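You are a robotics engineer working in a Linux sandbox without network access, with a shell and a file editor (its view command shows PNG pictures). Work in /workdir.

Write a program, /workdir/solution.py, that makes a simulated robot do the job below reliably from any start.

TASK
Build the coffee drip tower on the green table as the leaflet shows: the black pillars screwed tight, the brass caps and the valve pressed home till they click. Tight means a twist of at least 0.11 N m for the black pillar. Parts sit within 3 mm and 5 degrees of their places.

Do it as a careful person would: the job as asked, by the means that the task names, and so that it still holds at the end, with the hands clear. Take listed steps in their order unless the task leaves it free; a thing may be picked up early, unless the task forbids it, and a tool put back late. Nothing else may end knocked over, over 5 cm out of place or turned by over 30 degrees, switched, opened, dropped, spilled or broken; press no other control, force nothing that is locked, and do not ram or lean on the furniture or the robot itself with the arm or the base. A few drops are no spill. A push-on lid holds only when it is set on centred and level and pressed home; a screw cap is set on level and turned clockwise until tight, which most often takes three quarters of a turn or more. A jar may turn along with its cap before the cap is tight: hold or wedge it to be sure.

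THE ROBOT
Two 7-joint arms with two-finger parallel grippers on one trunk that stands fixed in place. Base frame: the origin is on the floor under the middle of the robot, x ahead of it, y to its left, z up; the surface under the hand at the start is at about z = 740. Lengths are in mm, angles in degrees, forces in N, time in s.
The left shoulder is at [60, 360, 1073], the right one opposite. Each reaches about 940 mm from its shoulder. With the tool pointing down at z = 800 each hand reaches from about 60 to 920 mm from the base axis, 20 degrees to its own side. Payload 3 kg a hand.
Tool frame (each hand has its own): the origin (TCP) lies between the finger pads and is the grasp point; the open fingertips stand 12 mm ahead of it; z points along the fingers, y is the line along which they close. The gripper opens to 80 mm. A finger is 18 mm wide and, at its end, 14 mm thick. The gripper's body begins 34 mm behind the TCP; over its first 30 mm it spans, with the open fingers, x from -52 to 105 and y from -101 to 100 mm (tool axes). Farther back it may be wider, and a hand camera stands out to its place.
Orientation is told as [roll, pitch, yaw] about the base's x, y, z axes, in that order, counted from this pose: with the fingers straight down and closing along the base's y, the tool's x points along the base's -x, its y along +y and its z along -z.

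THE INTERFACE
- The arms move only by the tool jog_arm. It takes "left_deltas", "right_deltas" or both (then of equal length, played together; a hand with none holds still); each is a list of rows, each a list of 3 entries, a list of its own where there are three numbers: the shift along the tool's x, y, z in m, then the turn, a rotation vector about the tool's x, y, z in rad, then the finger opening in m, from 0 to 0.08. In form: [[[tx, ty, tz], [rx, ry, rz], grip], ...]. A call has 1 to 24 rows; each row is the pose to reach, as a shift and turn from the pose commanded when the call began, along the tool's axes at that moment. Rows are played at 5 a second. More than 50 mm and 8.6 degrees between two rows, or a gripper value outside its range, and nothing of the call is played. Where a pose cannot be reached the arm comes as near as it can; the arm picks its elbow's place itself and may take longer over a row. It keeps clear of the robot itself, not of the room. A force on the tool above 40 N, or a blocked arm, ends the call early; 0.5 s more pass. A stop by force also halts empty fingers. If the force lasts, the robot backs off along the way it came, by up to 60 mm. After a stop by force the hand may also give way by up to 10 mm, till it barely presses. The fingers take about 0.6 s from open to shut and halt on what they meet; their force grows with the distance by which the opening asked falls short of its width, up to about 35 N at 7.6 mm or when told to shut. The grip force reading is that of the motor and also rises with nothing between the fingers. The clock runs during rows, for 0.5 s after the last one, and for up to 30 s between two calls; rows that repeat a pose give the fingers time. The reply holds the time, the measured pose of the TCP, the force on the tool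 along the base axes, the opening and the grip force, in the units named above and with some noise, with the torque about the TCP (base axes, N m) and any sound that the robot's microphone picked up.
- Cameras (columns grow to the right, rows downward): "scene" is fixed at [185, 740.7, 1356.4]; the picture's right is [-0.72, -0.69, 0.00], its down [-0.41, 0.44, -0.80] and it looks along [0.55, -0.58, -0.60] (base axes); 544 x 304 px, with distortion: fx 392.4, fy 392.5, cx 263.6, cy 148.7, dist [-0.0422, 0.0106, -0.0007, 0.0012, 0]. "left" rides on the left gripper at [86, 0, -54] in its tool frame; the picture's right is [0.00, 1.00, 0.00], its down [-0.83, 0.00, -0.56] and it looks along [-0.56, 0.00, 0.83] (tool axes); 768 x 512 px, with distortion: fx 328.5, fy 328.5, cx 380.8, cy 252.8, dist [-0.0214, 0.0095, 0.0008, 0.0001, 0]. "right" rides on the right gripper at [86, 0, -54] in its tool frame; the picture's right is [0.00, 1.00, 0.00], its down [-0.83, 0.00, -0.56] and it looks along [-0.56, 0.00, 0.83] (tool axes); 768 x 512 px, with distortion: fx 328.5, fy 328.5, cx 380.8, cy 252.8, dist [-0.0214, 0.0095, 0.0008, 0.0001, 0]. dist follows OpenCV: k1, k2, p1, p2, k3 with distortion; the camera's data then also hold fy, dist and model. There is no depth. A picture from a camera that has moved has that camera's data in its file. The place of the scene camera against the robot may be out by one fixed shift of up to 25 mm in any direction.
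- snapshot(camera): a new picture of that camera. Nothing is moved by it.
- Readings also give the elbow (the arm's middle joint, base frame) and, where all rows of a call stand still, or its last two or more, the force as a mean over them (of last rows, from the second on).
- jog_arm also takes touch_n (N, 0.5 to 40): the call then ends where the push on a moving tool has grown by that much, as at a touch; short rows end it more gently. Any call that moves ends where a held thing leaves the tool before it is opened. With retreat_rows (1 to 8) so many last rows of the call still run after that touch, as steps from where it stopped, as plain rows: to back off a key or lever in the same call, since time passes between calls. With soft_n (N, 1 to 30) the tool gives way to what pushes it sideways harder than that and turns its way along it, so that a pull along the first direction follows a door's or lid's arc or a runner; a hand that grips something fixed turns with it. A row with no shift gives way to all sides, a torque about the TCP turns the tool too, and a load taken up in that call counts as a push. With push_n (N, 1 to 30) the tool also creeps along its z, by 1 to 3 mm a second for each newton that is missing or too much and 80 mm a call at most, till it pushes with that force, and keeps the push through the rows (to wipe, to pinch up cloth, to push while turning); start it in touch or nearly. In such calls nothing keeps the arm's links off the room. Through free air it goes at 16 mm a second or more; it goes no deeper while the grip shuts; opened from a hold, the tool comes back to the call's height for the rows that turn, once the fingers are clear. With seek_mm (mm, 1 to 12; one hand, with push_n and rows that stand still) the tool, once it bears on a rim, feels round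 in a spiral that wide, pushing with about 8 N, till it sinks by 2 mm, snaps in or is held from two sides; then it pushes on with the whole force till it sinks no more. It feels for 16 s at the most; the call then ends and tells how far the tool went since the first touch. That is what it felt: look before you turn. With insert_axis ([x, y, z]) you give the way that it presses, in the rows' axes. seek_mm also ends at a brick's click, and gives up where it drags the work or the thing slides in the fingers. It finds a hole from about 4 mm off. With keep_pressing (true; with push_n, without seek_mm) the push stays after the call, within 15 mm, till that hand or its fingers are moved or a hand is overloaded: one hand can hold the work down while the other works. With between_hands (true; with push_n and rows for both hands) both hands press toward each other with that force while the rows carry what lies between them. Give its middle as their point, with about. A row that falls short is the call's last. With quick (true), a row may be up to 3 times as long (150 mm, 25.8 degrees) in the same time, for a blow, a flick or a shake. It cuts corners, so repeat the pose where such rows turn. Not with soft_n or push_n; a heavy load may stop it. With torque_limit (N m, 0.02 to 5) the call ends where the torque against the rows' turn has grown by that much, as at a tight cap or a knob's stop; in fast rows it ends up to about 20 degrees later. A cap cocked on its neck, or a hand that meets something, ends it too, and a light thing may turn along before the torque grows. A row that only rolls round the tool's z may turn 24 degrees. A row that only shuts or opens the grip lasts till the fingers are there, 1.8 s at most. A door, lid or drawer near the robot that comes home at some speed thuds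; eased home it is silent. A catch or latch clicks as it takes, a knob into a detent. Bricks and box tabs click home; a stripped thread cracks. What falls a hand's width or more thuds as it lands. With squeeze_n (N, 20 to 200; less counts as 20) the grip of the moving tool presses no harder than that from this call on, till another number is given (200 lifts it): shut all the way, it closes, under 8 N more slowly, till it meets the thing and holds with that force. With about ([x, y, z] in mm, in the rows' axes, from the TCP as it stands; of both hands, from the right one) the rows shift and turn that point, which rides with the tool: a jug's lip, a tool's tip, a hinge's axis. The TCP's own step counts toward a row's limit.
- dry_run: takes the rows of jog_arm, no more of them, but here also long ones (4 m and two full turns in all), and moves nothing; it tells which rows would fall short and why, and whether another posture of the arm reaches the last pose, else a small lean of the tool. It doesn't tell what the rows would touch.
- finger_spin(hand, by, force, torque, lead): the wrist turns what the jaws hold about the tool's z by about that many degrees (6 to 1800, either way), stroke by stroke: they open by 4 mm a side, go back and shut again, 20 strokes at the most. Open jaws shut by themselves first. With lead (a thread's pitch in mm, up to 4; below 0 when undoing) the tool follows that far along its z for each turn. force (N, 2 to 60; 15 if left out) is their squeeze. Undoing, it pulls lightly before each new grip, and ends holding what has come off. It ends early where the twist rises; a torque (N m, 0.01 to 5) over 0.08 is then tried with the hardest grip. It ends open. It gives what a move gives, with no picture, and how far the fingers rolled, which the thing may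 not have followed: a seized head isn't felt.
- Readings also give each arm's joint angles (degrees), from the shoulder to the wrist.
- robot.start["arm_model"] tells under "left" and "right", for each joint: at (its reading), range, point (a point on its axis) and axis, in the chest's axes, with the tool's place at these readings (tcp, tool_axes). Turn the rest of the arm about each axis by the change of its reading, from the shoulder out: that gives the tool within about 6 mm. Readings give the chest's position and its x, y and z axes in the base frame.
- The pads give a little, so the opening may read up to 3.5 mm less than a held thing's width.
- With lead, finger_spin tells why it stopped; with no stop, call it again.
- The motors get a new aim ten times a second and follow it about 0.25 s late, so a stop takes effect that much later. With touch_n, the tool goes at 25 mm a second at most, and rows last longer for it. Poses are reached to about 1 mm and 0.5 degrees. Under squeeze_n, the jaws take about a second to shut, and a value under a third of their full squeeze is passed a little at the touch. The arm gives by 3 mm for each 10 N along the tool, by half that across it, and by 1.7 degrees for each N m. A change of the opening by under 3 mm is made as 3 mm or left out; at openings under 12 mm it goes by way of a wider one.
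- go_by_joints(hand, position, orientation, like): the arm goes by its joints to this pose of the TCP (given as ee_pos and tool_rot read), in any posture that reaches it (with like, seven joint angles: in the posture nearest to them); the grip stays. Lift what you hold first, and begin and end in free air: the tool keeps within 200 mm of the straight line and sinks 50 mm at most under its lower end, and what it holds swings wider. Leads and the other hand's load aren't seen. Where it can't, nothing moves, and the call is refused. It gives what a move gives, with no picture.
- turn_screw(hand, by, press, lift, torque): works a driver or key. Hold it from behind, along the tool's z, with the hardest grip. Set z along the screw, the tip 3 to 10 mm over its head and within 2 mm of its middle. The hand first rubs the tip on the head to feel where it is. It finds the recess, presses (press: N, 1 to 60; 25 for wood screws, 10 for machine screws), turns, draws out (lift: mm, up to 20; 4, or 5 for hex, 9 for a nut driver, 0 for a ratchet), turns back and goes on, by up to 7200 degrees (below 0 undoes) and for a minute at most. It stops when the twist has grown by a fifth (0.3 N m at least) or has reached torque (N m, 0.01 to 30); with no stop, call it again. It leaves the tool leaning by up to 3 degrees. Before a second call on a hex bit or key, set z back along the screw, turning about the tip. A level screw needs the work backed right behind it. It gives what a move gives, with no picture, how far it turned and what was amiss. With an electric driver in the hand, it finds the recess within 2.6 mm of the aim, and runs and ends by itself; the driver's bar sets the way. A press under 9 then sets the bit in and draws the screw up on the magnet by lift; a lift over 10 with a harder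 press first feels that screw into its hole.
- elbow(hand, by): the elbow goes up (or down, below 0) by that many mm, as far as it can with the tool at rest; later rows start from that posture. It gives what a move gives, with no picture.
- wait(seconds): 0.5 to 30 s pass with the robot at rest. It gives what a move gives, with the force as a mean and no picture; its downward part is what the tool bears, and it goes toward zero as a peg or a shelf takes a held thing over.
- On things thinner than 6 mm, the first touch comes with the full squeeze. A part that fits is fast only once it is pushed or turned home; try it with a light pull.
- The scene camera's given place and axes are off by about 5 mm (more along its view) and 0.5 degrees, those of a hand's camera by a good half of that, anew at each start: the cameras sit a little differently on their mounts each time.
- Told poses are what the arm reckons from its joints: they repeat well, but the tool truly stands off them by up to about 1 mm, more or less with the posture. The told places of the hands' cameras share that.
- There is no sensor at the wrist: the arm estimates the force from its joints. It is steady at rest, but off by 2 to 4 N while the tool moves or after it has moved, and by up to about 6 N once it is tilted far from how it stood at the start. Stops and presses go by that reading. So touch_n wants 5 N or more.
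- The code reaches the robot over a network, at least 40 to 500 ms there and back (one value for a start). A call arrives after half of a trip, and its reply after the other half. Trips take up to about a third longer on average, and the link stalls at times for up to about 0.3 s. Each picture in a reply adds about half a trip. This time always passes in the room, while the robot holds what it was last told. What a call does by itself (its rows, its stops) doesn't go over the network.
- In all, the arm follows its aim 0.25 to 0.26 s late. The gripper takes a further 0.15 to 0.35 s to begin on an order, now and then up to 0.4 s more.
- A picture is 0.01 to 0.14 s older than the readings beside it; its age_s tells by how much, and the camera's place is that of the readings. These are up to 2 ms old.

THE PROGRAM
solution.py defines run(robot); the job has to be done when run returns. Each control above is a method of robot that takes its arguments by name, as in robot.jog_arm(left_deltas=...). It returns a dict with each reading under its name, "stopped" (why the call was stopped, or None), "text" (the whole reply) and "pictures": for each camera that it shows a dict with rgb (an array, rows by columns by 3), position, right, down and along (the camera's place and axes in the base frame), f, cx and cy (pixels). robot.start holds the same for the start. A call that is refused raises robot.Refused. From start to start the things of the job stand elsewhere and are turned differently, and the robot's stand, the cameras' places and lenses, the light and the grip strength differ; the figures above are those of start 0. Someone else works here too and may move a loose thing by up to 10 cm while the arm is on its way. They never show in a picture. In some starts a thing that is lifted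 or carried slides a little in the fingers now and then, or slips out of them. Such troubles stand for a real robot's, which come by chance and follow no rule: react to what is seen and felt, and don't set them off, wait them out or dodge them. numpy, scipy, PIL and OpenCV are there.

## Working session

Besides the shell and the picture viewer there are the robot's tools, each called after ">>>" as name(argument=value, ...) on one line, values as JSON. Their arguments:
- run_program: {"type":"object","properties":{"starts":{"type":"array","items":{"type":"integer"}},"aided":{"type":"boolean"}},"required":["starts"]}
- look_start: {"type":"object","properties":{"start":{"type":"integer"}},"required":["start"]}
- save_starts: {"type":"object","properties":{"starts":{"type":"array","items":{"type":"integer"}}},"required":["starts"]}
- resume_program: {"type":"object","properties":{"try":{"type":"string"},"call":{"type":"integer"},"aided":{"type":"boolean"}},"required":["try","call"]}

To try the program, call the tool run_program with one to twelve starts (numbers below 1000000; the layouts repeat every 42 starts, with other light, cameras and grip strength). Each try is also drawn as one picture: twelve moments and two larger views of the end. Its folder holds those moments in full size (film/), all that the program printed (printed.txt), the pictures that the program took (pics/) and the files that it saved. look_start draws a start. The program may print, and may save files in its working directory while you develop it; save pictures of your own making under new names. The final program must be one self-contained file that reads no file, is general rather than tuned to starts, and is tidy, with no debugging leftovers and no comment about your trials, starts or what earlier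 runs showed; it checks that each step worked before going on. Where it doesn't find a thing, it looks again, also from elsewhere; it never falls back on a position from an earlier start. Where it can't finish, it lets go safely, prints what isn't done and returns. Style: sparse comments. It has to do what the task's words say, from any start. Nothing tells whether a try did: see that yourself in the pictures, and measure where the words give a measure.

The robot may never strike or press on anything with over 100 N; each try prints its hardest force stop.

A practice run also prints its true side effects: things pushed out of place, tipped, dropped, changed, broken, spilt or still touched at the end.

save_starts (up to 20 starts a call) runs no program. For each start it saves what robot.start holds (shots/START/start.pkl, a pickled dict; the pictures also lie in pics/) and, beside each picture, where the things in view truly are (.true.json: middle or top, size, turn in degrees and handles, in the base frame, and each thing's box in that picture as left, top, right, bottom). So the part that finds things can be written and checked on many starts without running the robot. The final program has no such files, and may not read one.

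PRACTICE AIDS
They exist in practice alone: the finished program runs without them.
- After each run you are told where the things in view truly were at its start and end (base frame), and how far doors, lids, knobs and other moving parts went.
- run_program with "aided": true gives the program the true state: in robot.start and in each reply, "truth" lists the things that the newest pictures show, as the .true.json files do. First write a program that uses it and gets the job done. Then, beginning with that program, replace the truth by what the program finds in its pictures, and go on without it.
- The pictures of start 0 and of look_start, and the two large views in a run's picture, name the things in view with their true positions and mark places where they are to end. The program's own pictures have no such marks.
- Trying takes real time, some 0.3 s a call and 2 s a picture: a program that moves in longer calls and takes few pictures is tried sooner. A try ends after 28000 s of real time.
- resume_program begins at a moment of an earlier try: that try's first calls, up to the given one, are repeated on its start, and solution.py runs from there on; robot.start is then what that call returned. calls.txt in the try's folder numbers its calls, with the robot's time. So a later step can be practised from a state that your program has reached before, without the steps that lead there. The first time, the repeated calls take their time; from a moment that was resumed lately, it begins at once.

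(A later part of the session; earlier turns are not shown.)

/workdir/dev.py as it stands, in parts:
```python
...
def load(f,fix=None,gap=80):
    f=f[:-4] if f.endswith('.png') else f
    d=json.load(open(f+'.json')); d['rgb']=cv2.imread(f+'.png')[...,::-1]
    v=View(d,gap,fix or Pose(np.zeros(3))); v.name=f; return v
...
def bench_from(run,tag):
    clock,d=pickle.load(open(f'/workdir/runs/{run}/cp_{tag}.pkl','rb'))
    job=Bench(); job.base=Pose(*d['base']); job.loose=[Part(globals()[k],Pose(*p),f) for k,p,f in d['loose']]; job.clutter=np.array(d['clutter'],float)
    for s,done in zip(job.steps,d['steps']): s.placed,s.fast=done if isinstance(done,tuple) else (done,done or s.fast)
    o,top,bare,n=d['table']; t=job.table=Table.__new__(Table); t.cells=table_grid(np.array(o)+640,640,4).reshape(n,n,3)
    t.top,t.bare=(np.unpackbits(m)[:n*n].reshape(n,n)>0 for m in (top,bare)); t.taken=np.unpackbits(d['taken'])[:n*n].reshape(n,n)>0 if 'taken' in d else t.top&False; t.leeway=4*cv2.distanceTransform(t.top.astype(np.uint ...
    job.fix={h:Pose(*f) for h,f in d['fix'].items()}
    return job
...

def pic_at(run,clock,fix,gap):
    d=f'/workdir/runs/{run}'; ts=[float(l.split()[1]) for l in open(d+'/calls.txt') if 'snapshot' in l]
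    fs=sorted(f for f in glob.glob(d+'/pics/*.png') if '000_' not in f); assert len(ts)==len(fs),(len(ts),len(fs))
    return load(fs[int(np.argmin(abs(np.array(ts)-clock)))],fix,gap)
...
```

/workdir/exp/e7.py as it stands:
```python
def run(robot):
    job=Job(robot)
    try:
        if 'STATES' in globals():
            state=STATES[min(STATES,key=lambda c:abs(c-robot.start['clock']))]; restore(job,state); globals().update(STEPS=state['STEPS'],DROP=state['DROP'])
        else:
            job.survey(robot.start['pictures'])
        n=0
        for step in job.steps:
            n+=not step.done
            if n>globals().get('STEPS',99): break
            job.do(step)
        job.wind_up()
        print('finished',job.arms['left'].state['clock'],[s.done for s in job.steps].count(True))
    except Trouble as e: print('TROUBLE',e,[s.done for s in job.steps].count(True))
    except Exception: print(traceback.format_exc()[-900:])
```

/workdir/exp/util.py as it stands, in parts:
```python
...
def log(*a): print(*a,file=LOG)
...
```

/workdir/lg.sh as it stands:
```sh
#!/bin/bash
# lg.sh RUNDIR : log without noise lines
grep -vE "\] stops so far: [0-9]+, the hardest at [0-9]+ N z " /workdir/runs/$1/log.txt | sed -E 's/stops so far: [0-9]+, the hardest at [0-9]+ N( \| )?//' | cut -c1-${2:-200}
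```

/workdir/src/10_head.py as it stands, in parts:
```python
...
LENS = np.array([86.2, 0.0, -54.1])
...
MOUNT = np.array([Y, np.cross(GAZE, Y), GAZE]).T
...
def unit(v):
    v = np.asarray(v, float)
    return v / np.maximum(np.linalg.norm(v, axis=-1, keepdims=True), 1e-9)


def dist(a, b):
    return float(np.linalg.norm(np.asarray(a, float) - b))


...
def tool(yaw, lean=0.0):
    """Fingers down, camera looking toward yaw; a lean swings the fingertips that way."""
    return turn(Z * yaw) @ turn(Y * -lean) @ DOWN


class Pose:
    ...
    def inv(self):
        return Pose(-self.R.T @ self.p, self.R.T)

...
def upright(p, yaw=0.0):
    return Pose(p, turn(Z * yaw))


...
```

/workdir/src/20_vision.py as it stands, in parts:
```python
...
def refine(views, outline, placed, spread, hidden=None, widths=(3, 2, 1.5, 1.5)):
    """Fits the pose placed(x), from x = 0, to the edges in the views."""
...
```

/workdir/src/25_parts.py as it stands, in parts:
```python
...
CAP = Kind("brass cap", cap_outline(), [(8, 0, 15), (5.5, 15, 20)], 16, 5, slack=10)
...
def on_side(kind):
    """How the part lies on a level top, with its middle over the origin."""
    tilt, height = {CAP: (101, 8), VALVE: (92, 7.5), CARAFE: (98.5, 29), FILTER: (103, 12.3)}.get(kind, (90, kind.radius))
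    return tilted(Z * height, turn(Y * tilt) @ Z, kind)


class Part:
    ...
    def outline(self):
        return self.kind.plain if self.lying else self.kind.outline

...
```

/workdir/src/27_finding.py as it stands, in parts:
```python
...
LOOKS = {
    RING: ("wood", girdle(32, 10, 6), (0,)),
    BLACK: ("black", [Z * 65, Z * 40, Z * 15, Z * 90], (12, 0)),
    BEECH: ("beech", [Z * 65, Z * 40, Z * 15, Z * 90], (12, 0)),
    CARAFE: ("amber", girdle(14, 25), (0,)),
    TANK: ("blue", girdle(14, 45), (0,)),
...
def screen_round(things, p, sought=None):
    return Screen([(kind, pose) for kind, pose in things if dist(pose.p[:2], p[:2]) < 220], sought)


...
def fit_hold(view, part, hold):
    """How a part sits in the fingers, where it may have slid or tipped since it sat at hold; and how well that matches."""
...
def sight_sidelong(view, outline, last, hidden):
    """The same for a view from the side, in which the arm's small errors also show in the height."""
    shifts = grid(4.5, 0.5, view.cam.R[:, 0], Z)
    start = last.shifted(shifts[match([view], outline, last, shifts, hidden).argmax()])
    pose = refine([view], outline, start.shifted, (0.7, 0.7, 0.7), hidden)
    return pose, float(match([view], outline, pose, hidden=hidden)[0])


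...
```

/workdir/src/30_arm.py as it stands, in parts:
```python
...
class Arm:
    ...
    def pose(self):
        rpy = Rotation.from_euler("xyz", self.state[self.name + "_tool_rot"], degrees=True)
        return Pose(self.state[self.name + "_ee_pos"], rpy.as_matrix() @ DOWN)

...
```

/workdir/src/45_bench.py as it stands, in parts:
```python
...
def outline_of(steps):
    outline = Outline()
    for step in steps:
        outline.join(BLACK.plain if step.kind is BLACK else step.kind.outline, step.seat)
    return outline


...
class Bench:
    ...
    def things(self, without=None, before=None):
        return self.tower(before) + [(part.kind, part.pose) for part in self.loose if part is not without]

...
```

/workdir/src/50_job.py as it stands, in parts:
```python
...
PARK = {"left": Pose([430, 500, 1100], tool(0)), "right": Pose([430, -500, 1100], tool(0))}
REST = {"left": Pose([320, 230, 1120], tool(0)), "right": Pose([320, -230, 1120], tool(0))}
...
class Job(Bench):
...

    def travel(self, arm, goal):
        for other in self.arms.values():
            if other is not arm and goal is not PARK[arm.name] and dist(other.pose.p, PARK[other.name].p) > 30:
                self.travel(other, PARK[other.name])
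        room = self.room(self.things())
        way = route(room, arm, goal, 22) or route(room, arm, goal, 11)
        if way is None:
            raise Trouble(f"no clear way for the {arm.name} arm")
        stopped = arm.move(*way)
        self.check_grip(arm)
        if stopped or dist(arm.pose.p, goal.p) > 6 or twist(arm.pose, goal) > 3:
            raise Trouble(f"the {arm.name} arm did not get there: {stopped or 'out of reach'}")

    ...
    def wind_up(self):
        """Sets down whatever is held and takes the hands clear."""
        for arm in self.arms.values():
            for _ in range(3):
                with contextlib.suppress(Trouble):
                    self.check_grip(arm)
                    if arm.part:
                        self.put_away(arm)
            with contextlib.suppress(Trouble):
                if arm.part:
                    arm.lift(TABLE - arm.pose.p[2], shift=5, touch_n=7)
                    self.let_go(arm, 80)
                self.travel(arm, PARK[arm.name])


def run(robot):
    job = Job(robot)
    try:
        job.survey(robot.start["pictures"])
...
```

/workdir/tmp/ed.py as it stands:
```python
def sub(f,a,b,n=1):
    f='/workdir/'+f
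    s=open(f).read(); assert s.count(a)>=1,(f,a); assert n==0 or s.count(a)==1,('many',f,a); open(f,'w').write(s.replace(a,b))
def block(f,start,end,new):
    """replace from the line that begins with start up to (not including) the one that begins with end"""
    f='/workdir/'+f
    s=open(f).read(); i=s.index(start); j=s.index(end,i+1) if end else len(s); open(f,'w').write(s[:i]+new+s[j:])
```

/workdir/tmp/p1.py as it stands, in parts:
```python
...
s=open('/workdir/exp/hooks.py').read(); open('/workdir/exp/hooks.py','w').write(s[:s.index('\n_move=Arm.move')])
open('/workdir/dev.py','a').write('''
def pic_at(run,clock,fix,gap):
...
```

```bash
cd /workdir; python3 - <<'EOF'
s=open('/workdir/dev.py').read(); s=s[:s.index('\ndef pic_at(')]
s+='''
def holds_of(run,only=''):
    """yields (tag, kind, hold before, view, bench, truth, try number) for each check_hold of a run"""
    import re
    d=f'/workdir/runs/{run}'; fs=sorted(f for f in glob.glob(d+'/pics/*.png') if '000_' not in f); cp='00'; i=0; n=0; K={k.name:k for k in LOOKS}
    for l in open(d+'/log.txt'):
        if l.startswith('== checkpoint'): cp=l.split()[2]
        if l.startswith('PLAN'): n=0
        if l.startswith('  hold'):
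            tag=l.split()[-1]; name,hp,hR,fp,fR,gap,clock,hand,truth=pickle.load(open(f'{d}/{tag}_hold.pkl','rb')); n+=1
            est=np.array(re.search(r'gap \\S+ \\[(.*?)\\]',l)[1].split(),float); h=Pose(hp,hR); k=K[name]
            for j in range(i,len(fs)):
                c=json.load(open(fs[j][:-4]+'.json')); tool_=Pose(c['position'],np.array([c[x] for x in('right','down','along')]).T)@Pose(LENS,MOUNT).inv()
                if hand in fs[j] and dist((tool_@h)(Z*k.outline.middle),est)<12: i=j+1; break
            else: continue
            if only in name: yield tag,k,h,load(fs[j],Pose(fp,fR),gap),bench_from(run,cp),truth,n
'''
open('/workdir/dev.py','w').write(s)
EOF
cat > tmp/t8.py <<'EOF'
exec(open('/workdir/dev.py').read())
R=[]
for d in sorted(sum((glob.glob(f'runs/{r}_start*') for r in ('029','030')),[])):
    run=d[5:]
    for tag,k,h0,v,B,truth,n in holds_of(run,'cap'):
        step=[s for s in B.steps if not s.placed][0]
        if v.cam.R[2,2]<-0.3 or step.kind is not CAP or n>1: continue
        hold,_=fit_hold(v,Part(CAP,on_side(CAP)),h0); hid=screen_round(B.things()+[(CAP,v.tool@hold)],B.base.p); built=outline_of(s for s in B.steps if s.placed)
        base,sc=sight_sidelong(v,built,B.base,hid)
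        found=refine([v],outline_of(step.guides),lambda x:base@upright([x[0],x[1],0],x[2]),(0.4,0.4,1e-3),hid,(2.5,1.5,1.5))
        P=(v.tool@hold)(Z*10); T=lambda w,p:min((np.array(t['centre']) for t in truth if w in t['name']),key=lambda c:dist(c,p),default=p*0)
        seat=(found@step.seat).p; M=np.array([unit(v.cam.R[:,2]*[1,1,0]),v.cam.R[:,0],Z]); tp=T('beech',seat); tc=T('cap',P)
        e=M@(seat-[*tp[:2],983]); h=M@(P-tc); e0=M@((base@step.seat).p-[*tp[:2],983]); ep=M@((B.base@step.seat).p-[*tp[:2],983])
        print(run[4:],tag,'%.2f'%sc,'shift',M@(base.p-B.base.p),'seat err',e,'hold err',h if abs(h).max()<9 else '')
        if abs(e).max()<6 and abs(h).max()<6: R.append([*(e-h),*(e0-h),*(ep-h)])
R=np.array(R); print(len(R),R.mean(0),R.std(0))
EOF
python3 tmp/t8.py | tail -44 | cut -c1-125
```

```text
start10 d061 0.62 shift [ 0.51 -0.51  0.27] seat err [-0.61 -0.52  0.27] hold err [ 0.54 -0.4  -0.12]
start10 d065 0.52 shift [-1.11 -0.98  1.08] seat err [-0.62 -0.98  1.08] hold err 
start10 d071 0.60 shift [ 1.   -1.07 -0.15] seat err [ 0.99 -0.82 -0.15] hold err [ 1.12 -0.58  0.13]
start14 d058 0.62 shift [ 0.3  -0.36  1.67] seat err [ 0.04 -0.01  1.67] hold err 
start14 d064 0.54 shift [ 0.85  1.51 -0.18] seat err [ 0.21 -1.12 -0.18] hold err [-0.5  -0.47  0.03]
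start14 d068 0.56 shift [ 0.35 -0.66 -0.45] seat err [-0.62 -0.95 -0.45] hold err [ 0.09 -0.06  0.18]
start24 d066 0.59 shift [-0.98 -0.33  0.68] seat err [-0.24  0.04  0.68] hold err 
start24 d075 0.60 shift [0.51 0.89 0.3 ] seat err [1.02 0.09 0.3 ] hold err [ 0.47  0.97 -0.02]
start24 d080 0.61 shift [ 0.23 -0.88 -0.21] seat err [ 0.5  -0.06 -0.21] hold err [-0.66 -0.43 -0.  ]
start30 d061 0.59 shift [-0.05  0.41 -0.03] seat err [ 0.28 -0.42 -0.03] hold err 
start30 d066 0.58 shift [ 0.31 -0.51  0.11] seat err [-0.08 -0.13  0.11] hold err [-0.31 -0.48 -0.65]
start30 d071 0.57 shift [-0.1   0.5  -0.12] seat err [-0.85 -0.05 -0.12] hold err [-1.42  0.23 -0.73]
start0 d050 0.63 shift [-0.77  0.51  0.03] seat err [-0.23  0.85  0.03] hold err [-1.15  0.29 -0.1 ]
start0 d055 0.61 shift [-0.45  0.15  1.15] seat err [ 0.04 -0.67  1.15] hold err [-0.48 -0.41  0.38]
start0 d061 0.59 shift [-0.55  1.82 -0.03] seat err [-1.48  0.47 -0.03] hold err 
start1 d062 0.56 shift [ 0.7   0.92 -0.12] seat err [-0.02  1.   -0.12] hold err [-0.17  1.23 -0.7 ]
start1 d068 0.57 shift [-0.02 -0.47  0.47] seat err [0.82 0.39 0.47] hold err [0.94 0.17 0.31]
start1 d072 0.62 shift [ 0.95 -1.9   0.49] seat err [-0.21 -1.46  0.49] hold err 
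start2 d059 0.63 shift [-0.17 -0.94  0.02] seat err [-1.05 -0.38  0.02] hold err 
start2 d063 0.59 shift [-0.41 -0.75  0.13] seat err [-1.62 -0.71  0.13] hold err [ 0.07 -0.67  0.11]
start2 d070 0.56 shift [ 0.79 -0.74  0.35] seat err [ 1.08 -1.08  0.35] hold err [ 0.41 -0.96 -0.08]
start3 d061 0.65 shift [-0.5   0.24 -0.46] seat err [-0.91 -0.5  -0.46] hold err [-0.93 -0.14 -0.4 ]
start3 d066 0.55 shift [-0.57  0.69 -0.53] seat err [-0.87  0.51 -0.53] hold err [ 0.13  0.16 -0.58]
start3 d071 0.56 shift [ 0.26 -0.07 -1.01] seat err [ 0.15 -0.75 -1.01] hold err [ 0.37  0.71 -0.77]
start4 d052 0.53 shift [-0.11  1.37 -0.41] seat err [ 0.51 -0.05 -0.41] hold err [-0.08 -1.22 -0.02]
start4 d057 0.54 shift [ 0.23 -1.08  1.32] seat err [-0.85 -0.83  1.32] hold err [0.45 0.28 0.17]
start4 d061 0.59 shift [0.29 1.61 0.16] seat err [0.19 1.29 0.16] hold err 
start5 d072 0.60 shift [1.25 0.76 0.88] seat err [0.18 1.33 0.88] hold err [ 0.51  0.34 -0.35]
start5 d077 0.60 shift [ 0.39 -0.8   1.36] seat err [1.48 0.07 1.36] hold err [ 0.21 -0.02  0.38]
start5 d082 0.54 shift [ 0.29 -1.4   2.05] seat err [1.   0.04 2.05] hold err [ 0.37 -0.19  1.33]
start5 d085 0.58 shift [ 0.67 -1.41  1.57] seat err [ 1.44 -0.02  1.57] hold err [ 1.87 -0.23  0.99]
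start5 d088 0.60 shift [ 0.45 -1.45  1.54] seat err [ 1.22 -0.05  1.54] hold err [ 0.89 -0.88  1.  ]
start5 d091 0.55 shift [ 0.07 -1.71  1.71] seat err [ 0.82 -0.28  1.71] hold err [-0.69 -0.43  0.15]
start5 d094 0.55 shift [-0.09 -1.54  1.62] seat err [ 0.63 -0.08  1.62] hold err [ 1.1  -0.84  0.55]
start5 d097 0.60 shift [ 0.35 -1.71  1.26] seat err [ 1.13 -0.3   1.26] hold err [ 0.42 -0.96  1.23]
start5 d100 0.59 shift [-0.12 -1.52  1.2 ] seat err [ 0.62 -0.11  1.2 ] hold err [-1.   -0.28  0.4 ]
start5 d105 0.62 shift [ 0.61 -0.6   0.74] seat err [-0.69 -0.53  0.74] hold err 
start6 d054 0.59 shift [-0.32  0.93  0.89] seat err [-0.21 -0.07  0.89] hold err [ 0.94 -0.06  1.71]
start6 d062 0.61 shift [-0.07 -0.57  0.96] seat err [-0.34  0.06  0.96] hold err [ 1.07 -0.05  0.72]
start6 d066 0.64 shift [-1.14  0.42  0.5 ] seat err [-1.48  0.96  0.5 ] hold err [-1.14  0.59 -0.5 ]
start7 d064 0.65 shift [ 1.62 -0.51  0.29] seat err [ 0.37 -0.01  0.29] hold err [-0.51  0.61  0.13]
start7 d068 0.65 shift [ 0.48 -0.93  0.92] seat err [ 1.38 -0.25  0.92] hold err [ 0.02  0.21 -0.01]
start7 d072 0.66 shift [ 0.8  -0.61  0.54] seat err [-0.99  0.68  0.54] hold err [-0.2   0.52  0.  ]
34 [ 0.09  0.    0.38  0.18 -0.01  0.38 -0.04  0.34 -0.14] [0.88 0.58 0.55 0.9  0.65 0.55 1.   1.18 0.59]
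```

```bash
cd /workdir; cat > tmp/p1.py <<'EOF'
exec(open('/workdir/tmp/ed.py').read())
sub('src/50_job.py','''    def travel(self, arm, goal):
        for other in self.arms.values():
            if other is not arm and goal is not PARK[arm.name] and dist(other.pose.p, PARK[other.name].p) > 30:
                self.travel(other, PARK[other.name])
''','''    def travel(self, arm, goal):
        """Takes the arm there, once the other one has made way."""
        for other in self.arms.values():
            if other is not arm and goal not in (PARK[arm.name], REST[arm.name]) and dist(other.pose.p, PARK[other.name].p) > 30:
                self.travel(other, PARK[other.name])
''')
sub('src/50_job.py','''                self.travel(arm, PARK[arm.name])

''','''                self.travel(arm, PARK[arm.name])
        for arm in self.arms.values():
            with contextlib.suppress(Trouble):
                self.travel(arm, REST[arm.name])

''')
EOF
python3 tmp/p1.py; ./mk.sh exp/util.py exp/hooks.py exp/e7.py
```

```text
(no output)
```

>>> run_program(starts=[8,9,11,12,13,15,16,18], aided=true)

```text
start 8: the program ran to its end; ended at 1183 s after 396 calls; force stops 0; side effects: none; picture: runs/031_start8/film.png
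truly, at the start (base frame, mm): beech pillar middle [710.0, -17.0, 811.0], turned -88.0 degrees; beech pillar middle [711.0, -72.0, 811.0], turned -88.0 degrees; beech pillar middle [713.0, -127.0, 811.0], turned -88.0 degrees; walnut ring middle [584.0, 286.0, 745.0], turned -66.0 degrees; walnut ring middle [774.0, 300.0, 745.0], turned -88.0 degrees; amber carafe middle [389.0, 401.0, 774.0], turned 152.0 degrees; grounds glass middle [573.0, 439.0, 774.0], turned 16.0 degrees; blue drip tank middle [759.0, 436.0, 779.0], turned -33.0 degrees; stem filter middle [512.0, -174.0, 766.0], turned -92.0 degrees; drip spreader middle [466.0, 151.0, 748.0], turned 108.0 degrees; tank cover middle [452.0, -36.0, 748.0], turned -47.0 degrees; black pillar middle [640.0, -19.0, 814.0], turned -88.0 degrees; brass cap middle [767.0, 127.0, 748.0], turned -141.0 degrees; black pillar middle [641.0, -74.0, 814.0], turned -88.0 degrees; brass cap middle [792.0, -152.0, 748.0], turned -127.0 degrees; black pillar middle [643.0, -129.0, 814.0], turned -88.0 degrees
truly, at the end (base frame, mm): beech pillar middle [591.0, 68.0, 932.0], turned -142.0 degrees; beech pillar middle [685.0, 104.0, 932.0], turned -51.0 degrees; beech pillar middle [606.0, 168.0, 932.0], turned -142.0 degrees; walnut ring middle [642.0, 111.0, 978.0], turned -99.0 degrees; walnut ring middle [643.0, 112.0, 868.0], turned -98.0 degrees; amber carafe middle [628.0, 114.0, 797.0], turned -142.0 degrees; grounds glass middle [628.0, 114.0, 889.0], turned -7.0 degrees; blue drip tank middle [627.0, 114.0, 1004.0], turned -41.0 degrees; stem filter middle [627.0, 115.0, 885.0], turned -71.0 degrees; drip spreader middle [628.0, 114.0, 924.0], turned 142.0 degrees; tank cover middle [627.0, 115.0, 1044.0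], turned -10.0 degrees; black pillar middle [685.0, 105.0, 825.0], turned -52.0 degrees; brass cap middle [606.0, 168.0, 993.0], turned 84.0 degrees; black pillar middle [591.0, 68.0, 825.0], turned -53.0 degrees; brass cap middle [591.0, 68.0, 993.0], turned -55.0 degrees; black pillar middle [606.0, 168.0, 825.0], turned 9.0 degrees
finished 1182.5 19

start 9: the program ran to its end; ended at 1127 s after 393 calls; force stops 0; side effects: ct ball3 is still touched; picture: runs/031_start9/film.png
truly, at the start (base frame, mm): beech pillar middle [548.0, -143.0, 811.0], turned -60.0 degrees; beech pillar middle [576.0, -190.0, 811.0], turned -60.0 degrees; beech pillar middle [603.0, -238.0, 811.0], turned -60.0 degrees; walnut ring middle [467.0, 200.0, 745.0], turned -95.0 degrees; walnut ring middle [690.0, 192.0, 745.0], turned -92.0 degrees; amber carafe middle [493.0, 338.0, 774.0], turned 21.0 degrees; grounds glass middle [627.0, 332.0, 774.0], turned 141.0 degrees; blue drip tank middle [733.0, 319.0, 779.0], turned -118.0 degrees; stem filter middle [760.0, -40.0, 766.0], turned 97.0 degrees; drip spreader middle [730.0, 76.0, 748.0], turned 93.0 degrees; tank cover middle [781.0, -155.0, 748.0], turned -64.0 degrees; black pillar middle [488.0, -178.0, 814.0], turned -60.0 degrees; brass cap middle [695.0, -149.0, 748.0], turned 73.0 degrees; black pillar middle [515.0, -225.0, 814.0], turned -60.0 degrees; brass cap middle [512.0, -387.0, 748.0], turned -93.0 degrees; black pillar middle [543.0, -273.0, 814.0], turned -60.0 degrees
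truly, at the end (base frame, mm): beech pillar middle [637.0, 2.0, 933.0], turned -43.0 degrees; beech pillar middle [564.0, 71.0, 933.0], turned -43.0 degrees; beech pillar middle [541.0, -26.0, 933.0], turned -43.0 degrees; walnut ring middle [595.0, 13.0, 868.0], turned -104.0 degrees; walnut ring middle [596.0, 12.0, 978.0], turned -103.0 degrees; amber carafe middle [581.0, 15.0, 797.0], turned 68.0 degrees; grounds glass middle [580.0, 16.0, 889.0], turned 123.0 degrees; blue drip tank middle [733.0, 319.0, 779.0], turned -118.0 degrees; drip spreader middle [580.0, 15.0, 925.0], turned 45.0 degrees; tank cover middle [781.0, -155.0, 748.0], turned -64.0 degrees; black pillar middle [637.0, 2.0, 825.0], turned -72.0 degrees; brass cap middle [637.0, 2.0, 994.0], turned -44.0 degrees; brass cap middle [512.0, -387.0, 748.0], turned -93.0 degrees; black pillar middle [541.0, -26.0, 825.0], turned -58.0 degrees; brass cap middle [403.0, 319.0, 822.0], turned 126.0 degrees; drip valve middle [538.0, -334.0, 812.0], turned -60.0 degrees
Setback: the drip spreader slipped out.
Setback: the brass cap has moved.
Setback: the brass cap has tipped in the fingers.
Setback: the brass cap did not come down on the table.
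Setback: the brass cap did not come down on the table.
Setback: the brass cap did not come down on the table.
Setback: the brass cap did not come down on the table.
Setback: the brass cap did not come down on the table.
Setback: the brass cap did not come down on the table.
Setback: the brass cap did not come down on the table.
Setback: the brass cap did not come down on the table.
Setback: the brass cap did not come down on the table.
TROUBLE gave up on the brass cap 14

start 11: the program ran to its end; ended at 1241 s after 463 calls; force stops 0; side effects: none; picture: runs/031_start11/film.png
truly, at the start (base frame, mm): beech pillar middle [717.0, -80.0, 811.0], turned -95.0 degrees; beech pillar middle [712.0, -134.0, 811.0], turned -95.0 degrees; beech pillar middle [708.0, -189.0, 811.0], turned -95.0 degrees; walnut ring middle [546.0, 270.0, 745.0], turned 35.0 degrees; walnut ring middle [782.0, 281.0, 745.0], turned -2.0 degrees; amber carafe middle [390.0, 320.0, 774.0], turned 12.0 degrees; grounds glass middle [668.0, 417.0, 774.0], turned 139.0 degrees; blue drip tank middle [783.0, 395.0, 779.0], turned -82.0 degrees; stem filter middle [433.0, 92.0, 766.0], turned 24.0 degrees; drip spreader middle [863.0, -2.0, 748.0], turned -157.0 degrees; tank cover middle [811.0, -107.0, 748.0], turned 83.0 degrees; black pillar middle [647.0, -74.0, 814.0], turned -95.0 degrees; brass cap middle [517.0, 91.0, 748.0], turned 0.0 degrees; black pillar middle [643.0, -129.0, 814.0], turned -95.0 degrees; brass cap middle [485.0, -123.0, 748.0], turned 28.0 degrees; black pillar middle [638.0, -184.0, 814.0], turned -95.0 degrees
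truly, at the end (base frame, mm): beech pillar middle [685.0, 50.0, 932.0], turned -89.0 degrees; beech pillar middle [608.0, 114.0, 932.0], turned -88.0 degrees; beech pillar middle [591.0, 14.0, 932.0], turned -120.0 degrees; walnut ring middle [622.0, 73.0, 978.0], turned 21.0 degrees; walnut ring middle [624.0, 73.0, 868.0], turned 21.0 degrees; amber carafe middle [629.0, 59.0, 797.0], turned 3.0 degrees; grounds glass middle [629.0, 59.0, 889.0], turned 129.0 degrees; blue drip tank middle [628.0, 58.0, 1004.0], turned -91.0 degrees; stem filter middle [628.0, 59.0, 885.0], turned 14.0 degrees; drip spreader middle [628.0, 59.0, 924.0], turned -31.0 degrees; tank cover middle [628.0, 58.0, 1044.0], turned 133.0 degrees; black pillar middle [685.0, 50.0, 825.0], turned -66.0 degrees; brass cap middle [608.0, 114.0, 993.0], turned 49.0 degrees; black pillar middle [591.0, 15.0, 825.0], turned -54.0 degrees; brass cap middle [591.0, 14.0, 993.0], turned -28.0 degrees; black pillar middle [608.0, 114.0, 825.0], turned -142.0 degrees
finished 1241.2 19

start 12: the program ran to its end; ended at 1392 s after 471 calls; force stops 0; side effects: none; picture: runs/031_start12/film.png
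truly, at the start (base frame, mm): beech pillar middle [650.0, -40.0, 811.0], turned -90.0 degrees; beech pillar middle [650.0, -95.0, 811.0], turned -90.0 degrees; beech pillar middle [650.0, -150.0, 811.0], turned -90.0 degrees; walnut ring middle [339.0, 238.0, 745.0], turned -169.0 degrees; walnut ring middle [705.0, 289.0, 745.0], turned -104.0 degrees; amber carafe middle [589.0, 462.0, 774.0], turned 15.0 degrees; grounds glass middle [428.0, 444.0, 774.0], turned -113.0 degrees; blue drip tank middle [731.0, 160.0, 779.0], turned -126.0 degrees; stem filter middle [374.0, -139.0, 766.0], turned 99.0 degrees; drip spreader middle [760.0, 59.0, 748.0], turned -166.0 degrees; tank cover middle [776.0, -153.0, 748.0], turned 13.0 degrees; black pillar middle [580.0, -40.0, 814.0], turned -90.0 degrees; brass cap middle [708.0, -47.0, 748.0], turned -10.0 degrees; black pillar middle [580.0, -95.0, 814.0], turned -90.0 degrees; brass cap middle [687.0, -104.0, 748.0], turned -127.0 degrees; black pillar middle [580.0, -150.0, 814.0], turned -90.0 degrees
truly, at the end (base frame, mm): beech pillar middle [634.0, 97.0, 932.0], turned -121.0 degrees; beech pillar middle [561.0, 167.0, 932.0], turned -60.0 degrees; beech pillar middle [537.0, 69.0, 932.0], turned -29.0 degrees; walnut ring middle [567.0, 101.0, 868.0], turned 136.0 degrees; walnut ring middle [591.0, 108.0, 978.0], turned -104.0 degrees; amber carafe middle [576.0, 110.0, 797.0], turned 1.0 degrees; grounds glass middle [577.0, 112.0, 889.0], turned -142.0 degrees; blue drip tank middle [577.0, 112.0, 1004.0], turned -125.0 degrees; stem filter middle [577.0, 113.0, 885.0], turned 129.0 degrees; drip spreader middle [577.0, 113.0, 924.0], turned 120.0 degrees; tank cover middle [577.0, 112.0, 1044.0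], turned 30.0 degrees; black pillar middle [633.0, 98.0, 825.0], turned -71.0 degrees; brass cap middle [634.0, 97.0, 994.0], turned 31.0 degrees; black pillar middle [537.0, 70.0, 825.0], turned -58.0 degrees; brass cap middle [537.0, 69.0, 993.0], turned -40.0 degrees; black pillar middle [561.0, 167.0, 825.0], turned -146.0 degrees
Setback: jog_arm was refused: row 1 steps farther than a row can; nothing moved.
Setback: jog_arm was refused: row 1 steps farther than a row can; nothing moved.
Setback: jog_arm was refused: row 1 steps farther than a row can; nothing moved.
finished 1392.2 19

start 13: the program ran to its end; ended at 1283 s after 422 calls; force stops 0; side effects: none; picture: runs/031_start13/film.png
truly, at the start (base frame, mm): beech pillar middle [650.0, -140.0, 811.0], turned -90.0 degrees; beech pillar middle [650.0, -195.0, 811.0], turned -90.0 degrees; beech pillar middle [650.0, -250.0, 811.0], turned -90.0 degrees; walnut ring middle [364.0, 15.0, 745.0], turned 133.0 degrees; walnut ring middle [712.0, 224.0, 745.0], turned -89.0 degrees; amber carafe middle [464.0, 161.0, 774.0], turned 65.0 degrees; grounds glass middle [755.0, -43.0, 774.0], turned -43.0 degrees; blue drip tank middle [359.0, 268.0, 779.0], turned 170.0 degrees; stem filter middle [605.0, -386.0, 766.0], turned 85.0 degrees; drip spreader middle [840.0, -146.0, 748.0], turned 17.0 degrees; tank cover middle [587.0, 164.0, 748.0], turned 14.0 degrees; black pillar middle [580.0, -140.0, 814.0], turned -90.0 degrees; brass cap middle [474.0, -126.0, 748.0], turned -29.0 degrees; black pillar middle [580.0, -195.0, 814.0], turned -90.0 degrees; brass cap middle [445.0, -59.0, 748.0], turned 140.0 degrees; black pillar middle [580.0, -250.0, 814.0], turned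 -90.0 degrees
truly, at the end (base frame, mm): beech pillar middle [637.0, 5.0, 932.0], turned -125.0 degrees; beech pillar middle [555.0, 65.0, 932.0], turned -141.0 degrees; beech pillar middle [544.0, -35.0, 932.0], turned -36.0 degrees; walnut ring middle [570.0, -1.0, 868.0], turned 144.0 degrees; walnut ring middle [593.0, 10.0, 978.0], turned -96.0 degrees; amber carafe middle [579.0, 12.0, 797.0], turned 44.0 degrees; grounds glass middle [578.0, 13.0, 889.0], turned -4.0 degrees; blue drip tank middle [578.0, 13.0, 1004.0], turned 152.0 degrees; stem filter middle [578.0, 13.0, 885.0], turned 123.0 degrees; drip spreader middle [578.0, 13.0, 924.0], turned 41.0 degrees; tank cover middle [578.0, 13.0, 1044.0], turned 82.0 degrees; black pillar middle [636.0, 5.0, 825.0], turned -64.0 degrees; brass cap middle [544.0, -35.0, 993.0], turned -36.0 degrees; black pillar middle [544.0, -35.0, 825.0], turned -51.0 degrees; brass cap middle [637.0, 5.0, 993.0], turned -38.0 degrees; black pillar middle [555.0, 64.0, 825.0], turned -141.0 degrees
Setback: the fingers missed the drip tank.
finished 1282.9 19

start 15: the program ran to its end; ended at 1277 s after 440 calls; force stops 0; side effects: none; picture: runs/031_start15/film.png
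truly, at the start (base frame, mm): beech pillar middle [616.0, 39.0, 811.0], turned -98.0 degrees; beech pillar middle [608.0, -15.0, 811.0], turned -98.0 degrees; beech pillar middle [600.0, -69.0, 811.0], turned -98.0 degrees; walnut ring middle [482.0, 390.0, 745.0], turned -109.0 degrees; walnut ring middle [689.0, 386.0, 745.0], turned -98.0 degrees; amber carafe middle [461.0, 544.0, 774.0], turned 158.0 degrees; grounds glass middle [578.0, 571.0, 774.0], turned -60.0 degrees; blue drip tank middle [744.0, 536.0, 779.0], turned 63.0 degrees; stem filter middle [907.0, 127.0, 766.0], turned 128.0 degrees; drip spreader middle [761.0, -96.0, 748.0], turned 172.0 degrees; tank cover middle [722.0, 174.0, 748.0], turned 26.0 degrees; black pillar middle [547.0, 50.0, 814.0], turned -98.0 degrees; brass cap middle [436.0, 9.0, 748.0], turned 139.0 degrees; black pillar middle [539.0, -5.0, 814.0], turned -98.0 degrees; brass cap middle [431.0, 256.0, 748.0], turned 68.0 degrees; black pillar middle [531.0, -59.0, 814.0], turned -98.0 degrees
truly, at the end (base frame, mm): beech pillar middle [631.0, 201.0, 932.0], turned -57.0 degrees; beech pillar middle [564.0, 276.0, 932.0], turned -55.0 degrees; beech pillar middle [533.0, 181.0, 932.0], turned -102.0 degrees; walnut ring middle [591.0, 214.0, 978.0], turned -108.0 degrees; walnut ring middle [590.0, 214.0, 868.0], turned -108.0 degrees; amber carafe middle [577.0, 219.0, 797.0], turned -84.0 degrees; grounds glass middle [577.0, 218.0, 889.0], turned -93.0 degrees; blue drip tank middle [577.0, 218.0, 1004.0], turned 45.0 degrees; stem filter middle [576.0, 218.0, 885.0], turned -40.0 degrees; drip spreader middle [576.0, 218.0, 924.0], turned -176.0 degrees; tank cover middle [577.0, 218.0, 1044.0], turned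 11.0 degrees; black pillar middle [631.0, 202.0, 825.0], turned -61.0 degrees; brass cap middle [533.0, 181.0, 993.0], turned -77.0 degrees; black pillar middle [533.0, 181.0, 825.0], turned -47.0 degrees; brass cap middle [564.0, 276.0, 993.0], turned 58.0 degrees; black pillar middle [564.0, 276.0, 825.0], turned -48.0 degrees
Setback: no clear way for the left arm.
Setback: the brass cap is not where it was.
finished 1276.7 19

start 16: the program ran to its end; ended at 1179 s after 435 calls; force stops 0; side effects: none; picture: runs/031_start16/film.png
truly, at the start (base frame, mm): beech pillar middle [581.0, 38.0, 811.0], turned -86.0 degrees; beech pillar middle [584.0, -17.0, 811.0], turned -86.0 degrees; beech pillar middle [588.0, -72.0, 811.0], turned -86.0 degrees; walnut ring middle [512.0, 333.0, 745.0], turned -93.0 degrees; walnut ring middle [663.0, 364.0, 745.0], turned -84.0 degrees; amber carafe middle [368.0, 458.0, 774.0], turned -27.0 degrees; grounds glass middle [374.0, 191.0, 774.0], turned 157.0 degrees; blue drip tank middle [696.0, 496.0, 779.0], turned 69.0 degrees; stem filter middle [818.0, -20.0, 766.0], turned 90.0 degrees; drip spreader middle [692.0, 4.0, 748.0], turned 9.0 degrees; tank cover middle [790.0, 109.0, 748.0], turned -136.0 degrees; black pillar middle [511.0, 33.0, 814.0], turned -86.0 degrees; brass cap middle [427.0, 62.0, 748.0], turned -145.0 degrees; black pillar middle [515.0, -22.0, 814.0], turned -86.0 degrees; brass cap middle [457.0, 210.0, 748.0], turned 114.0 degrees; black pillar middle [519.0, -77.0, 814.0], turned -86.0 degrees
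truly, at the end (base frame, mm): beech pillar middle [529.0, 130.0, 932.0], turned -121.0 degrees; beech pillar middle [628.0, 150.0, 932.0], turned -68.0 degrees; beech pillar middle [562.0, 226.0, 932.0], turned -74.0 degrees; walnut ring middle [562.0, 160.0, 978.0], turned 131.0 degrees; walnut ring middle [588.0, 164.0, 868.0], turned -109.0 degrees; amber carafe middle [574.0, 169.0, 797.0], turned 29.0 degrees; grounds glass middle [574.0, 168.0, 889.0], turned 138.0 degrees; blue drip tank middle [573.0, 171.0, 1004.0], turned 35.0 degrees; stem filter middle [573.0, 168.0, 885.0], turned 55.0 degrees; drip spreader middle [574.0, 168.0, 924.0], turned -55.0 degrees; tank cover middle [573.0, 171.0, 1044.0], turned 116.0 degrees; black pillar middle [628.0, 150.0, 825.0], turned -47.0 degrees; brass cap middle [529.0, 130.0, 993.0], turned -45.0 degrees; black pillar middle [529.0, 131.0, 825.0], turned -31.0 degrees; brass cap middle [562.0, 226.0, 993.0], turned 72.0 degrees; black pillar middle [563.0, 226.0, 825.0], turned 17.0 degrees
finished 1178.5 19

start 18: the program ran to its end; ended at 1221 s after 465 calls; force stops 0; side effects: none; picture: runs/031_start18/film.png
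truly, at the start (base frame, mm): beech pillar middle [710.0, -70.0, 811.0], turned -92.0 degrees; beech pillar middle [708.0, -125.0, 811.0], turned -92.0 degrees; beech pillar middle [706.0, -180.0, 811.0], turned -92.0 degrees; walnut ring middle [606.0, 302.0, 745.0], turned -86.0 degrees; walnut ring middle [764.0, 293.0, 745.0], turned -99.0 degrees; amber carafe middle [433.0, 251.0, 774.0], turned 169.0 degrees; grounds glass middle [486.0, 393.0, 774.0], turned 124.0 degrees; blue drip tank middle [699.0, 449.0, 779.0], turned 36.0 degrees; stem filter middle [517.0, 48.0, 766.0], turned 90.0 degrees; drip spreader middle [816.0, -120.0, 748.0], turned 162.0 degrees; tank cover middle [812.0, 23.0, 748.0], turned 8.0 degrees; black pillar middle [640.0, -68.0, 814.0], turned -92.0 degrees; brass cap middle [519.0, -172.0, 748.0], turned 152.0 degrees; black pillar middle [638.0, -123.0, 814.0], turned -92.0 degrees; brass cap middle [636.0, 6.0, 748.0], turned -7.0 degrees; black pillar middle [636.0, -177.0, 814.0], turned -92.0 degrees
truly, at the end (base frame, mm): beech pillar middle [685.0, 105.0, 932.0], turned -71.0 degrees; beech pillar middle [590.0, 70.0, 932.0], turned -73.0 degrees; beech pillar middle [608.0, 170.0, 932.0], turned -117.0 degrees; walnut ring middle [642.0, 112.0, 978.0], turned -101.0 degrees; walnut ring middle [643.0, 112.0, 868.0], turned -100.0 degrees; amber carafe middle [627.0, 116.0, 797.0], turned 159.0 degrees; grounds glass middle [627.0, 115.0, 889.0], turned 114.0 degrees; blue drip tank middle [627.0, 114.0, 1004.0], turned 10.0 degrees; stem filter middle [627.0, 115.0, 885.0], turned 110.0 degrees; drip spreader middle [627.0, 114.0, 924.0], turned -117.0 degrees; tank cover middle [627.0, 115.0, 1044.0], turned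 48.0 degrees; black pillar middle [684.0, 105.0, 825.0], turned -53.0 degrees; brass cap middle [608.0, 170.0, 993.0], turned 78.0 degrees; black pillar middle [590.0, 71.0, 825.0], turned -56.0 degrees; brass cap middle [685.0, 105.0, 993.0], turned -55.0 degrees; black pillar middle [608.0, 170.0, 825.0], turned -144.0 degrees
Setback: the tank cover slipped out.
finished 1220.7 19
```

```bash
cd /workdir; python3 sumr.py 031 | cut -c1-420; ./lg.sh 031_start9 170 | awk '/PLAN brass cap/{f=1} f' | grep -v "^  stock" | head -44
```

```text
031_start11 staged 7 | cap cost 43
031_start12 staged 4 | glass like 0.43 d021 | !!jog_arm was refused: row 1 steps farther than a row can; nothing moved | !!jog_arm was refused: row 1 steps farther than a row can; nothing moved | !!jog_arm was refused: row 1 steps farther than a row can; nothing moved | cap seat 0.41 d063 | cap cost 31
031_start13 staged 2 | black tries 3 | FASTEN brass cap | FASTEN brass cap | !!the fingers missed the drip tank
031_start15 staged 6 | black tries 3 | !!no clear way for the left arm | cap like 0.27 d062 | !!the brass cap is not where it was | cap tries 3
031_start16 staged 5 | glass hold 0.5mm 0.2deg s0.44 d023 | beech tries 2
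031_start18 staged 4 | black tries 3 | black tries 3 | cover hold 10.7mm 4.6deg s0.83 d051 | cap tries 3 | cap seat 0.45 d072 | thud | !!the tank cover slipped out
031_start8 staged 2 | FASTEN brass cap | FASTEN brass cap
031_start9 staged 4 | !!the drip spreader slipped out | cap tries 3 | !!the brass cap has moved | cap hold 12.8mm 21.9deg s0.52 d064 | !!the brass cap has tipped in the fingers | !!the brass cap did not come down on the table | !!the brass cap did not come down on the table | !!the brass cap did not come down on the table | !!the brass cap did not come down on the table | !!the brass cap did not come down on the tabl
PLAN brass cap right cost 13.4 pick [ 695.6 -149.   748. ] 74/0 stage [405.  186.5 749.9] 120/0 8.9s
  likeness 0.83 [ 694.9 -148.4  748. ] T[695.0, -149.0, 748.0] tilt 101 d052
  took: moved [-0.8  0.6  0. ] gap 15.0 hold [ 0.2 -0.  -0. ] [0. 0. 0.]
    [jog_arm right 903s] touch z 752.6 F [ 1.  -2.6  3.2] gap 15.0
== checkpoint 14 clock 906.9 wall 981
PLAN brass cap right cost 11.0 pick [400.  195.1 748. ] 120/-34 put 121/67 0.5s
  likeness 0.78 [400.1 195.6 748. ] T[401.0, 195.0, 748.0] tilt 100 d053
  took: moved [0.1 0.5 0. ] gap 14.4 hold [0.1 0.  0.3] [0. 0. 0.]
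  hold [ 0.  -0.4  0.7] [ 0.1 -2.3 -0.1] score 0.81 gap 14.4 [ 635.7    3.5 1017.9] tilt 2.4 T[637.0, 3.0, 1017.0] tilt 1 d054
  tower [581.3  15.1] -13.6 guides [-0.5 -0.1] 0.0 score 0.54 0.60 d055
    [jog_arm right 929s] touch z 1008.5 F [-1.  -1.5  1.1] gap 14.4
  hold [-0.  -0.1  0.1] [ 0.  -0.1  0.1] score 0.83 gap 14.4 [ 636.5    1.6 1018.6] tilt 0.2 T[637.0, 1.0, 1018.0] tilt 2 d056
  tower [581.3  15.1] -13.6 guides [-1.   0.8] 0.0 score 0.59 0.68 d057
    [jog_arm right 934s] touch z 1008.6 F [-1.4  0.4  3.5] gap 14.7
  hold [0.  0.1 0.1] [-0.  -0.2  0.1] score 0.82 gap 14.7 [ 636.5    1.2 1018.4] tilt 0.4 T[637.0, 0.0, 1018.0] tilt 1 d058
  tower [581.3  15.1] -13.6 guides [-0.8  0.5] -0.0 score 0.59 0.69 d059
    [jog_arm right 941s] touch z 1001.1 F [-0.5  0.3  4. ] gap 14.7
  inserted: short 1.8
    [jog_arm right 944s] heard: snap | touch z 996.7 F [-2.5 -0.4  1.6] gap 14.7
  seat 0.78 [ 0.1 -1.1] base [581.3  15.1] -13.6 T[637.0, 2.0, 994.0] tilt 0 d060
== checkpoint 15 clock 947.9 wall 1048
PLAN brass cap right cost 18.9 pick [ 629.3 -192.1  748. ] 26/-0 stage [400.  205.1 749.9] 165/-0 3.2s
  likeness 0.68 [ 629.8 -194.4  748. ] T[512.0, -387.0, 748.0] tilt 100 d061
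!! TROUBLE the brass cap has moved
PLAN brass cap right cost 14.3 pick [ 629.8 -194.4  748. ] 28/-0 stage [395.  323.8 749.9] 120/-0 2.8s
  likeness 0.67 [ 629.6 -194.8  748. ] T[512.0, -387.0, 748.0] tilt 100 d062
  took: moved [-0.3 -0.1  0. ] gap 15.0 hold [-0.6 -0.  -0.9] [0. 0. 0.]
    [jog_arm right 984s] touch z 752.4 F [-2.2  0.2  1.9] gap 15.0
== checkpoint 16 clock 987.7 wall 1091
PLAN brass cap left cost 11.1 pick [400.  315.1 748. ] -60/-34 put -149/67 0.3s
  likeness 0.54 [402. 317. 748.] T[637.0, 2.0, 994.0] tilt 0 d063
  took: moved [  1.9 -15.3   0. ] gap 14.4 hold [-0.3 -0.   0.2] [0. 0. 0.]
  hold [-7.2 -0.3 12.8] [  0.1 -21.9   0.2] score 0.52 gap 14.4 [ 550.9   62.5 1022.9] tilt 21.8 T[637.0, 2.0, 994.0] tilt 0 d064
  tower [581.3  15.1] -13.6 guides [-0.4 -0.4] 0.0 score 0.58 0.73 d065
!! TROUBLE the brass cap has tipped in the fingers
!! TROUBLE the brass cap did not come down on the table
!! TROUBLE the brass cap did not come down on the table
!! TROUBLE the brass cap did not come down on the table
!! TROUBLE the brass cap did not come down on the table
!! TROUBLE the brass cap did not come down on the table
!! TROUBLE the brass cap did not come down on the table
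!! TROUBLE the brass cap did not come down on the table
!! TROUBLE the brass cap did not come down on the table
!! TROUBLE the brass cap did not come down on the table
```

```bash
cd /workdir; ./lg.sh 031_start12 200 | grep -B7 -A4 -m3 "TROUBLE jog_arm"; echo; ./lg.sh 031_start15 260 | grep -B3 -A2 "TROUBLE no clear"
```

```text
  took: moved [0.5 1.3 0. ] gap 14.8 hold [-0.   0.   0.2] [0. 0. 0.]
    [jog_arm right 964s] touch z 754.9 F [0.2 0.7 0.6] gap 14.8
== checkpoint 14 clock 967.8 wall 1030
PLAN brass cap right cost 10.8 pick [400.  171.8 748. ] 90/-34 put 121/67 0.5s
  likeness 0.83 [401.6 173.6 748. ] T[402.0, 173.0, 748.0] tilt 100 d052
  took: moved [1.8 1.8 0. ] gap 14.6 hold [-0.   0.   0.1] [0. 0. 0.]
  travel failed jog_arm was refused: row 1 steps farther than a row can; nothing moved [ 400.6  181.2 1030.6] [ 637.5   89.7 1023.2] [ -9.8 -98.3 -32.8] [52.7, 42.4, 17.4, 61.9, -25.0, 108.7, -23.3] m
!! TROUBLE jog_arm was refused: row 1 steps farther than a row can; nothing moved
    [jog_arm right 991s] touch z 756.5 F [-0.2 -0.4  1.6] gap 14.6
PLAN brass cap right cost 11.5 pick [400.  171.8 748. ] 90/-34 put 106/67 0.4s
  likeness 0.82 [400.8 171.9 748. ] T[401.0, 171.0, 748.0] tilt 100 d053
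  took: moved [0.6 0.1 0. ] gap 14.4 hold [ 0.4  0.  -0.7] [0. 0. 0.]
  travel failed jog_arm was refused: row 1 steps farther than a row can; nothing moved [ 401.9  178.1 1033.6] [ 635.    89.6 1023.3] [  -5.6 -100.2  -18.8] [52.9, 42.2, 16.3, 61.5, -23.6, 109.3, -22.1
!! TROUBLE jog_arm was refused: row 1 steps farther than a row can; nothing moved
    [jog_arm right 1017s] touch z 755.4 F [0.4 0.9 0.9] gap 14.6
PLAN brass cap right cost 11.8 pick [400.8 171.9 748. ] 89/-34 put 91/67 0.3s
  likeness 0.83 [401.3 172.4 748. ] T[401.0, 172.0, 748.0] tilt 100 d054
  took: moved [0.4 0.4 0. ] gap 14.4 hold [ 0.3 -0.   0.1] [0. 0. 0.]
  travel failed jog_arm was refused: row 1 steps farther than a row can; nothing moved [ 402.4  178.7 1031.5] [ 632.8   88.6 1023.5] [  -0.9 -101.    -3. ] [53.4, 42.7, 15.5, 60.9, -23.0, 109.4, -21.9
!! TROUBLE jog_arm was refused: row 1 steps farther than a row can; nothing moved
    [jog_arm right 1043s] touch z 756.5 F [-0.2 -0.3  1.2] gap 14.4
PLAN brass cap left cost 13.0 pick [400.  171.8 748. ] 90/-34 put -134/67 0.4s
  likeness 0.79 [400.3 171.2 748. ] T[400.0, 171.0, 748.0] tilt 100 d055
  took: moved [ 0.1 -0.6  0. ] gap 14.6 hold [-0.6  0.   0.6] [0. 0. 0.]

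== checkpoint 08 clock 702.6 wall 737
PLAN stem filter left cost 17.6 pick [907.3 127.6 766. ] -15/28 stage [670.  398.9 740. ] -75/28 0.9s
  travel failed no clear way for the left arm [576.  218.8 973.1] [905.7 128.  857.8] [ -0.1 -28.   -2.8] [-57.3, 17.7, 74.6, 127.1, -23.1, 50.4, 14.1] model [706.  34.   0.  -1.] [ 373.1  274.  1108.3] [190.0, 415.0, 1367.0]
!! TROUBLE no clear way for the left arm
PLAN stem filter left cost 18.0 pick [907.3 127.6 766. ] -165/-35 stage [580.  518.9 740. ] 60/-35 0.7s
  likeness 0.69 [906.8 127.1 766. ] T[907.0, 127.0, 766.0] tilt 0 d032
```

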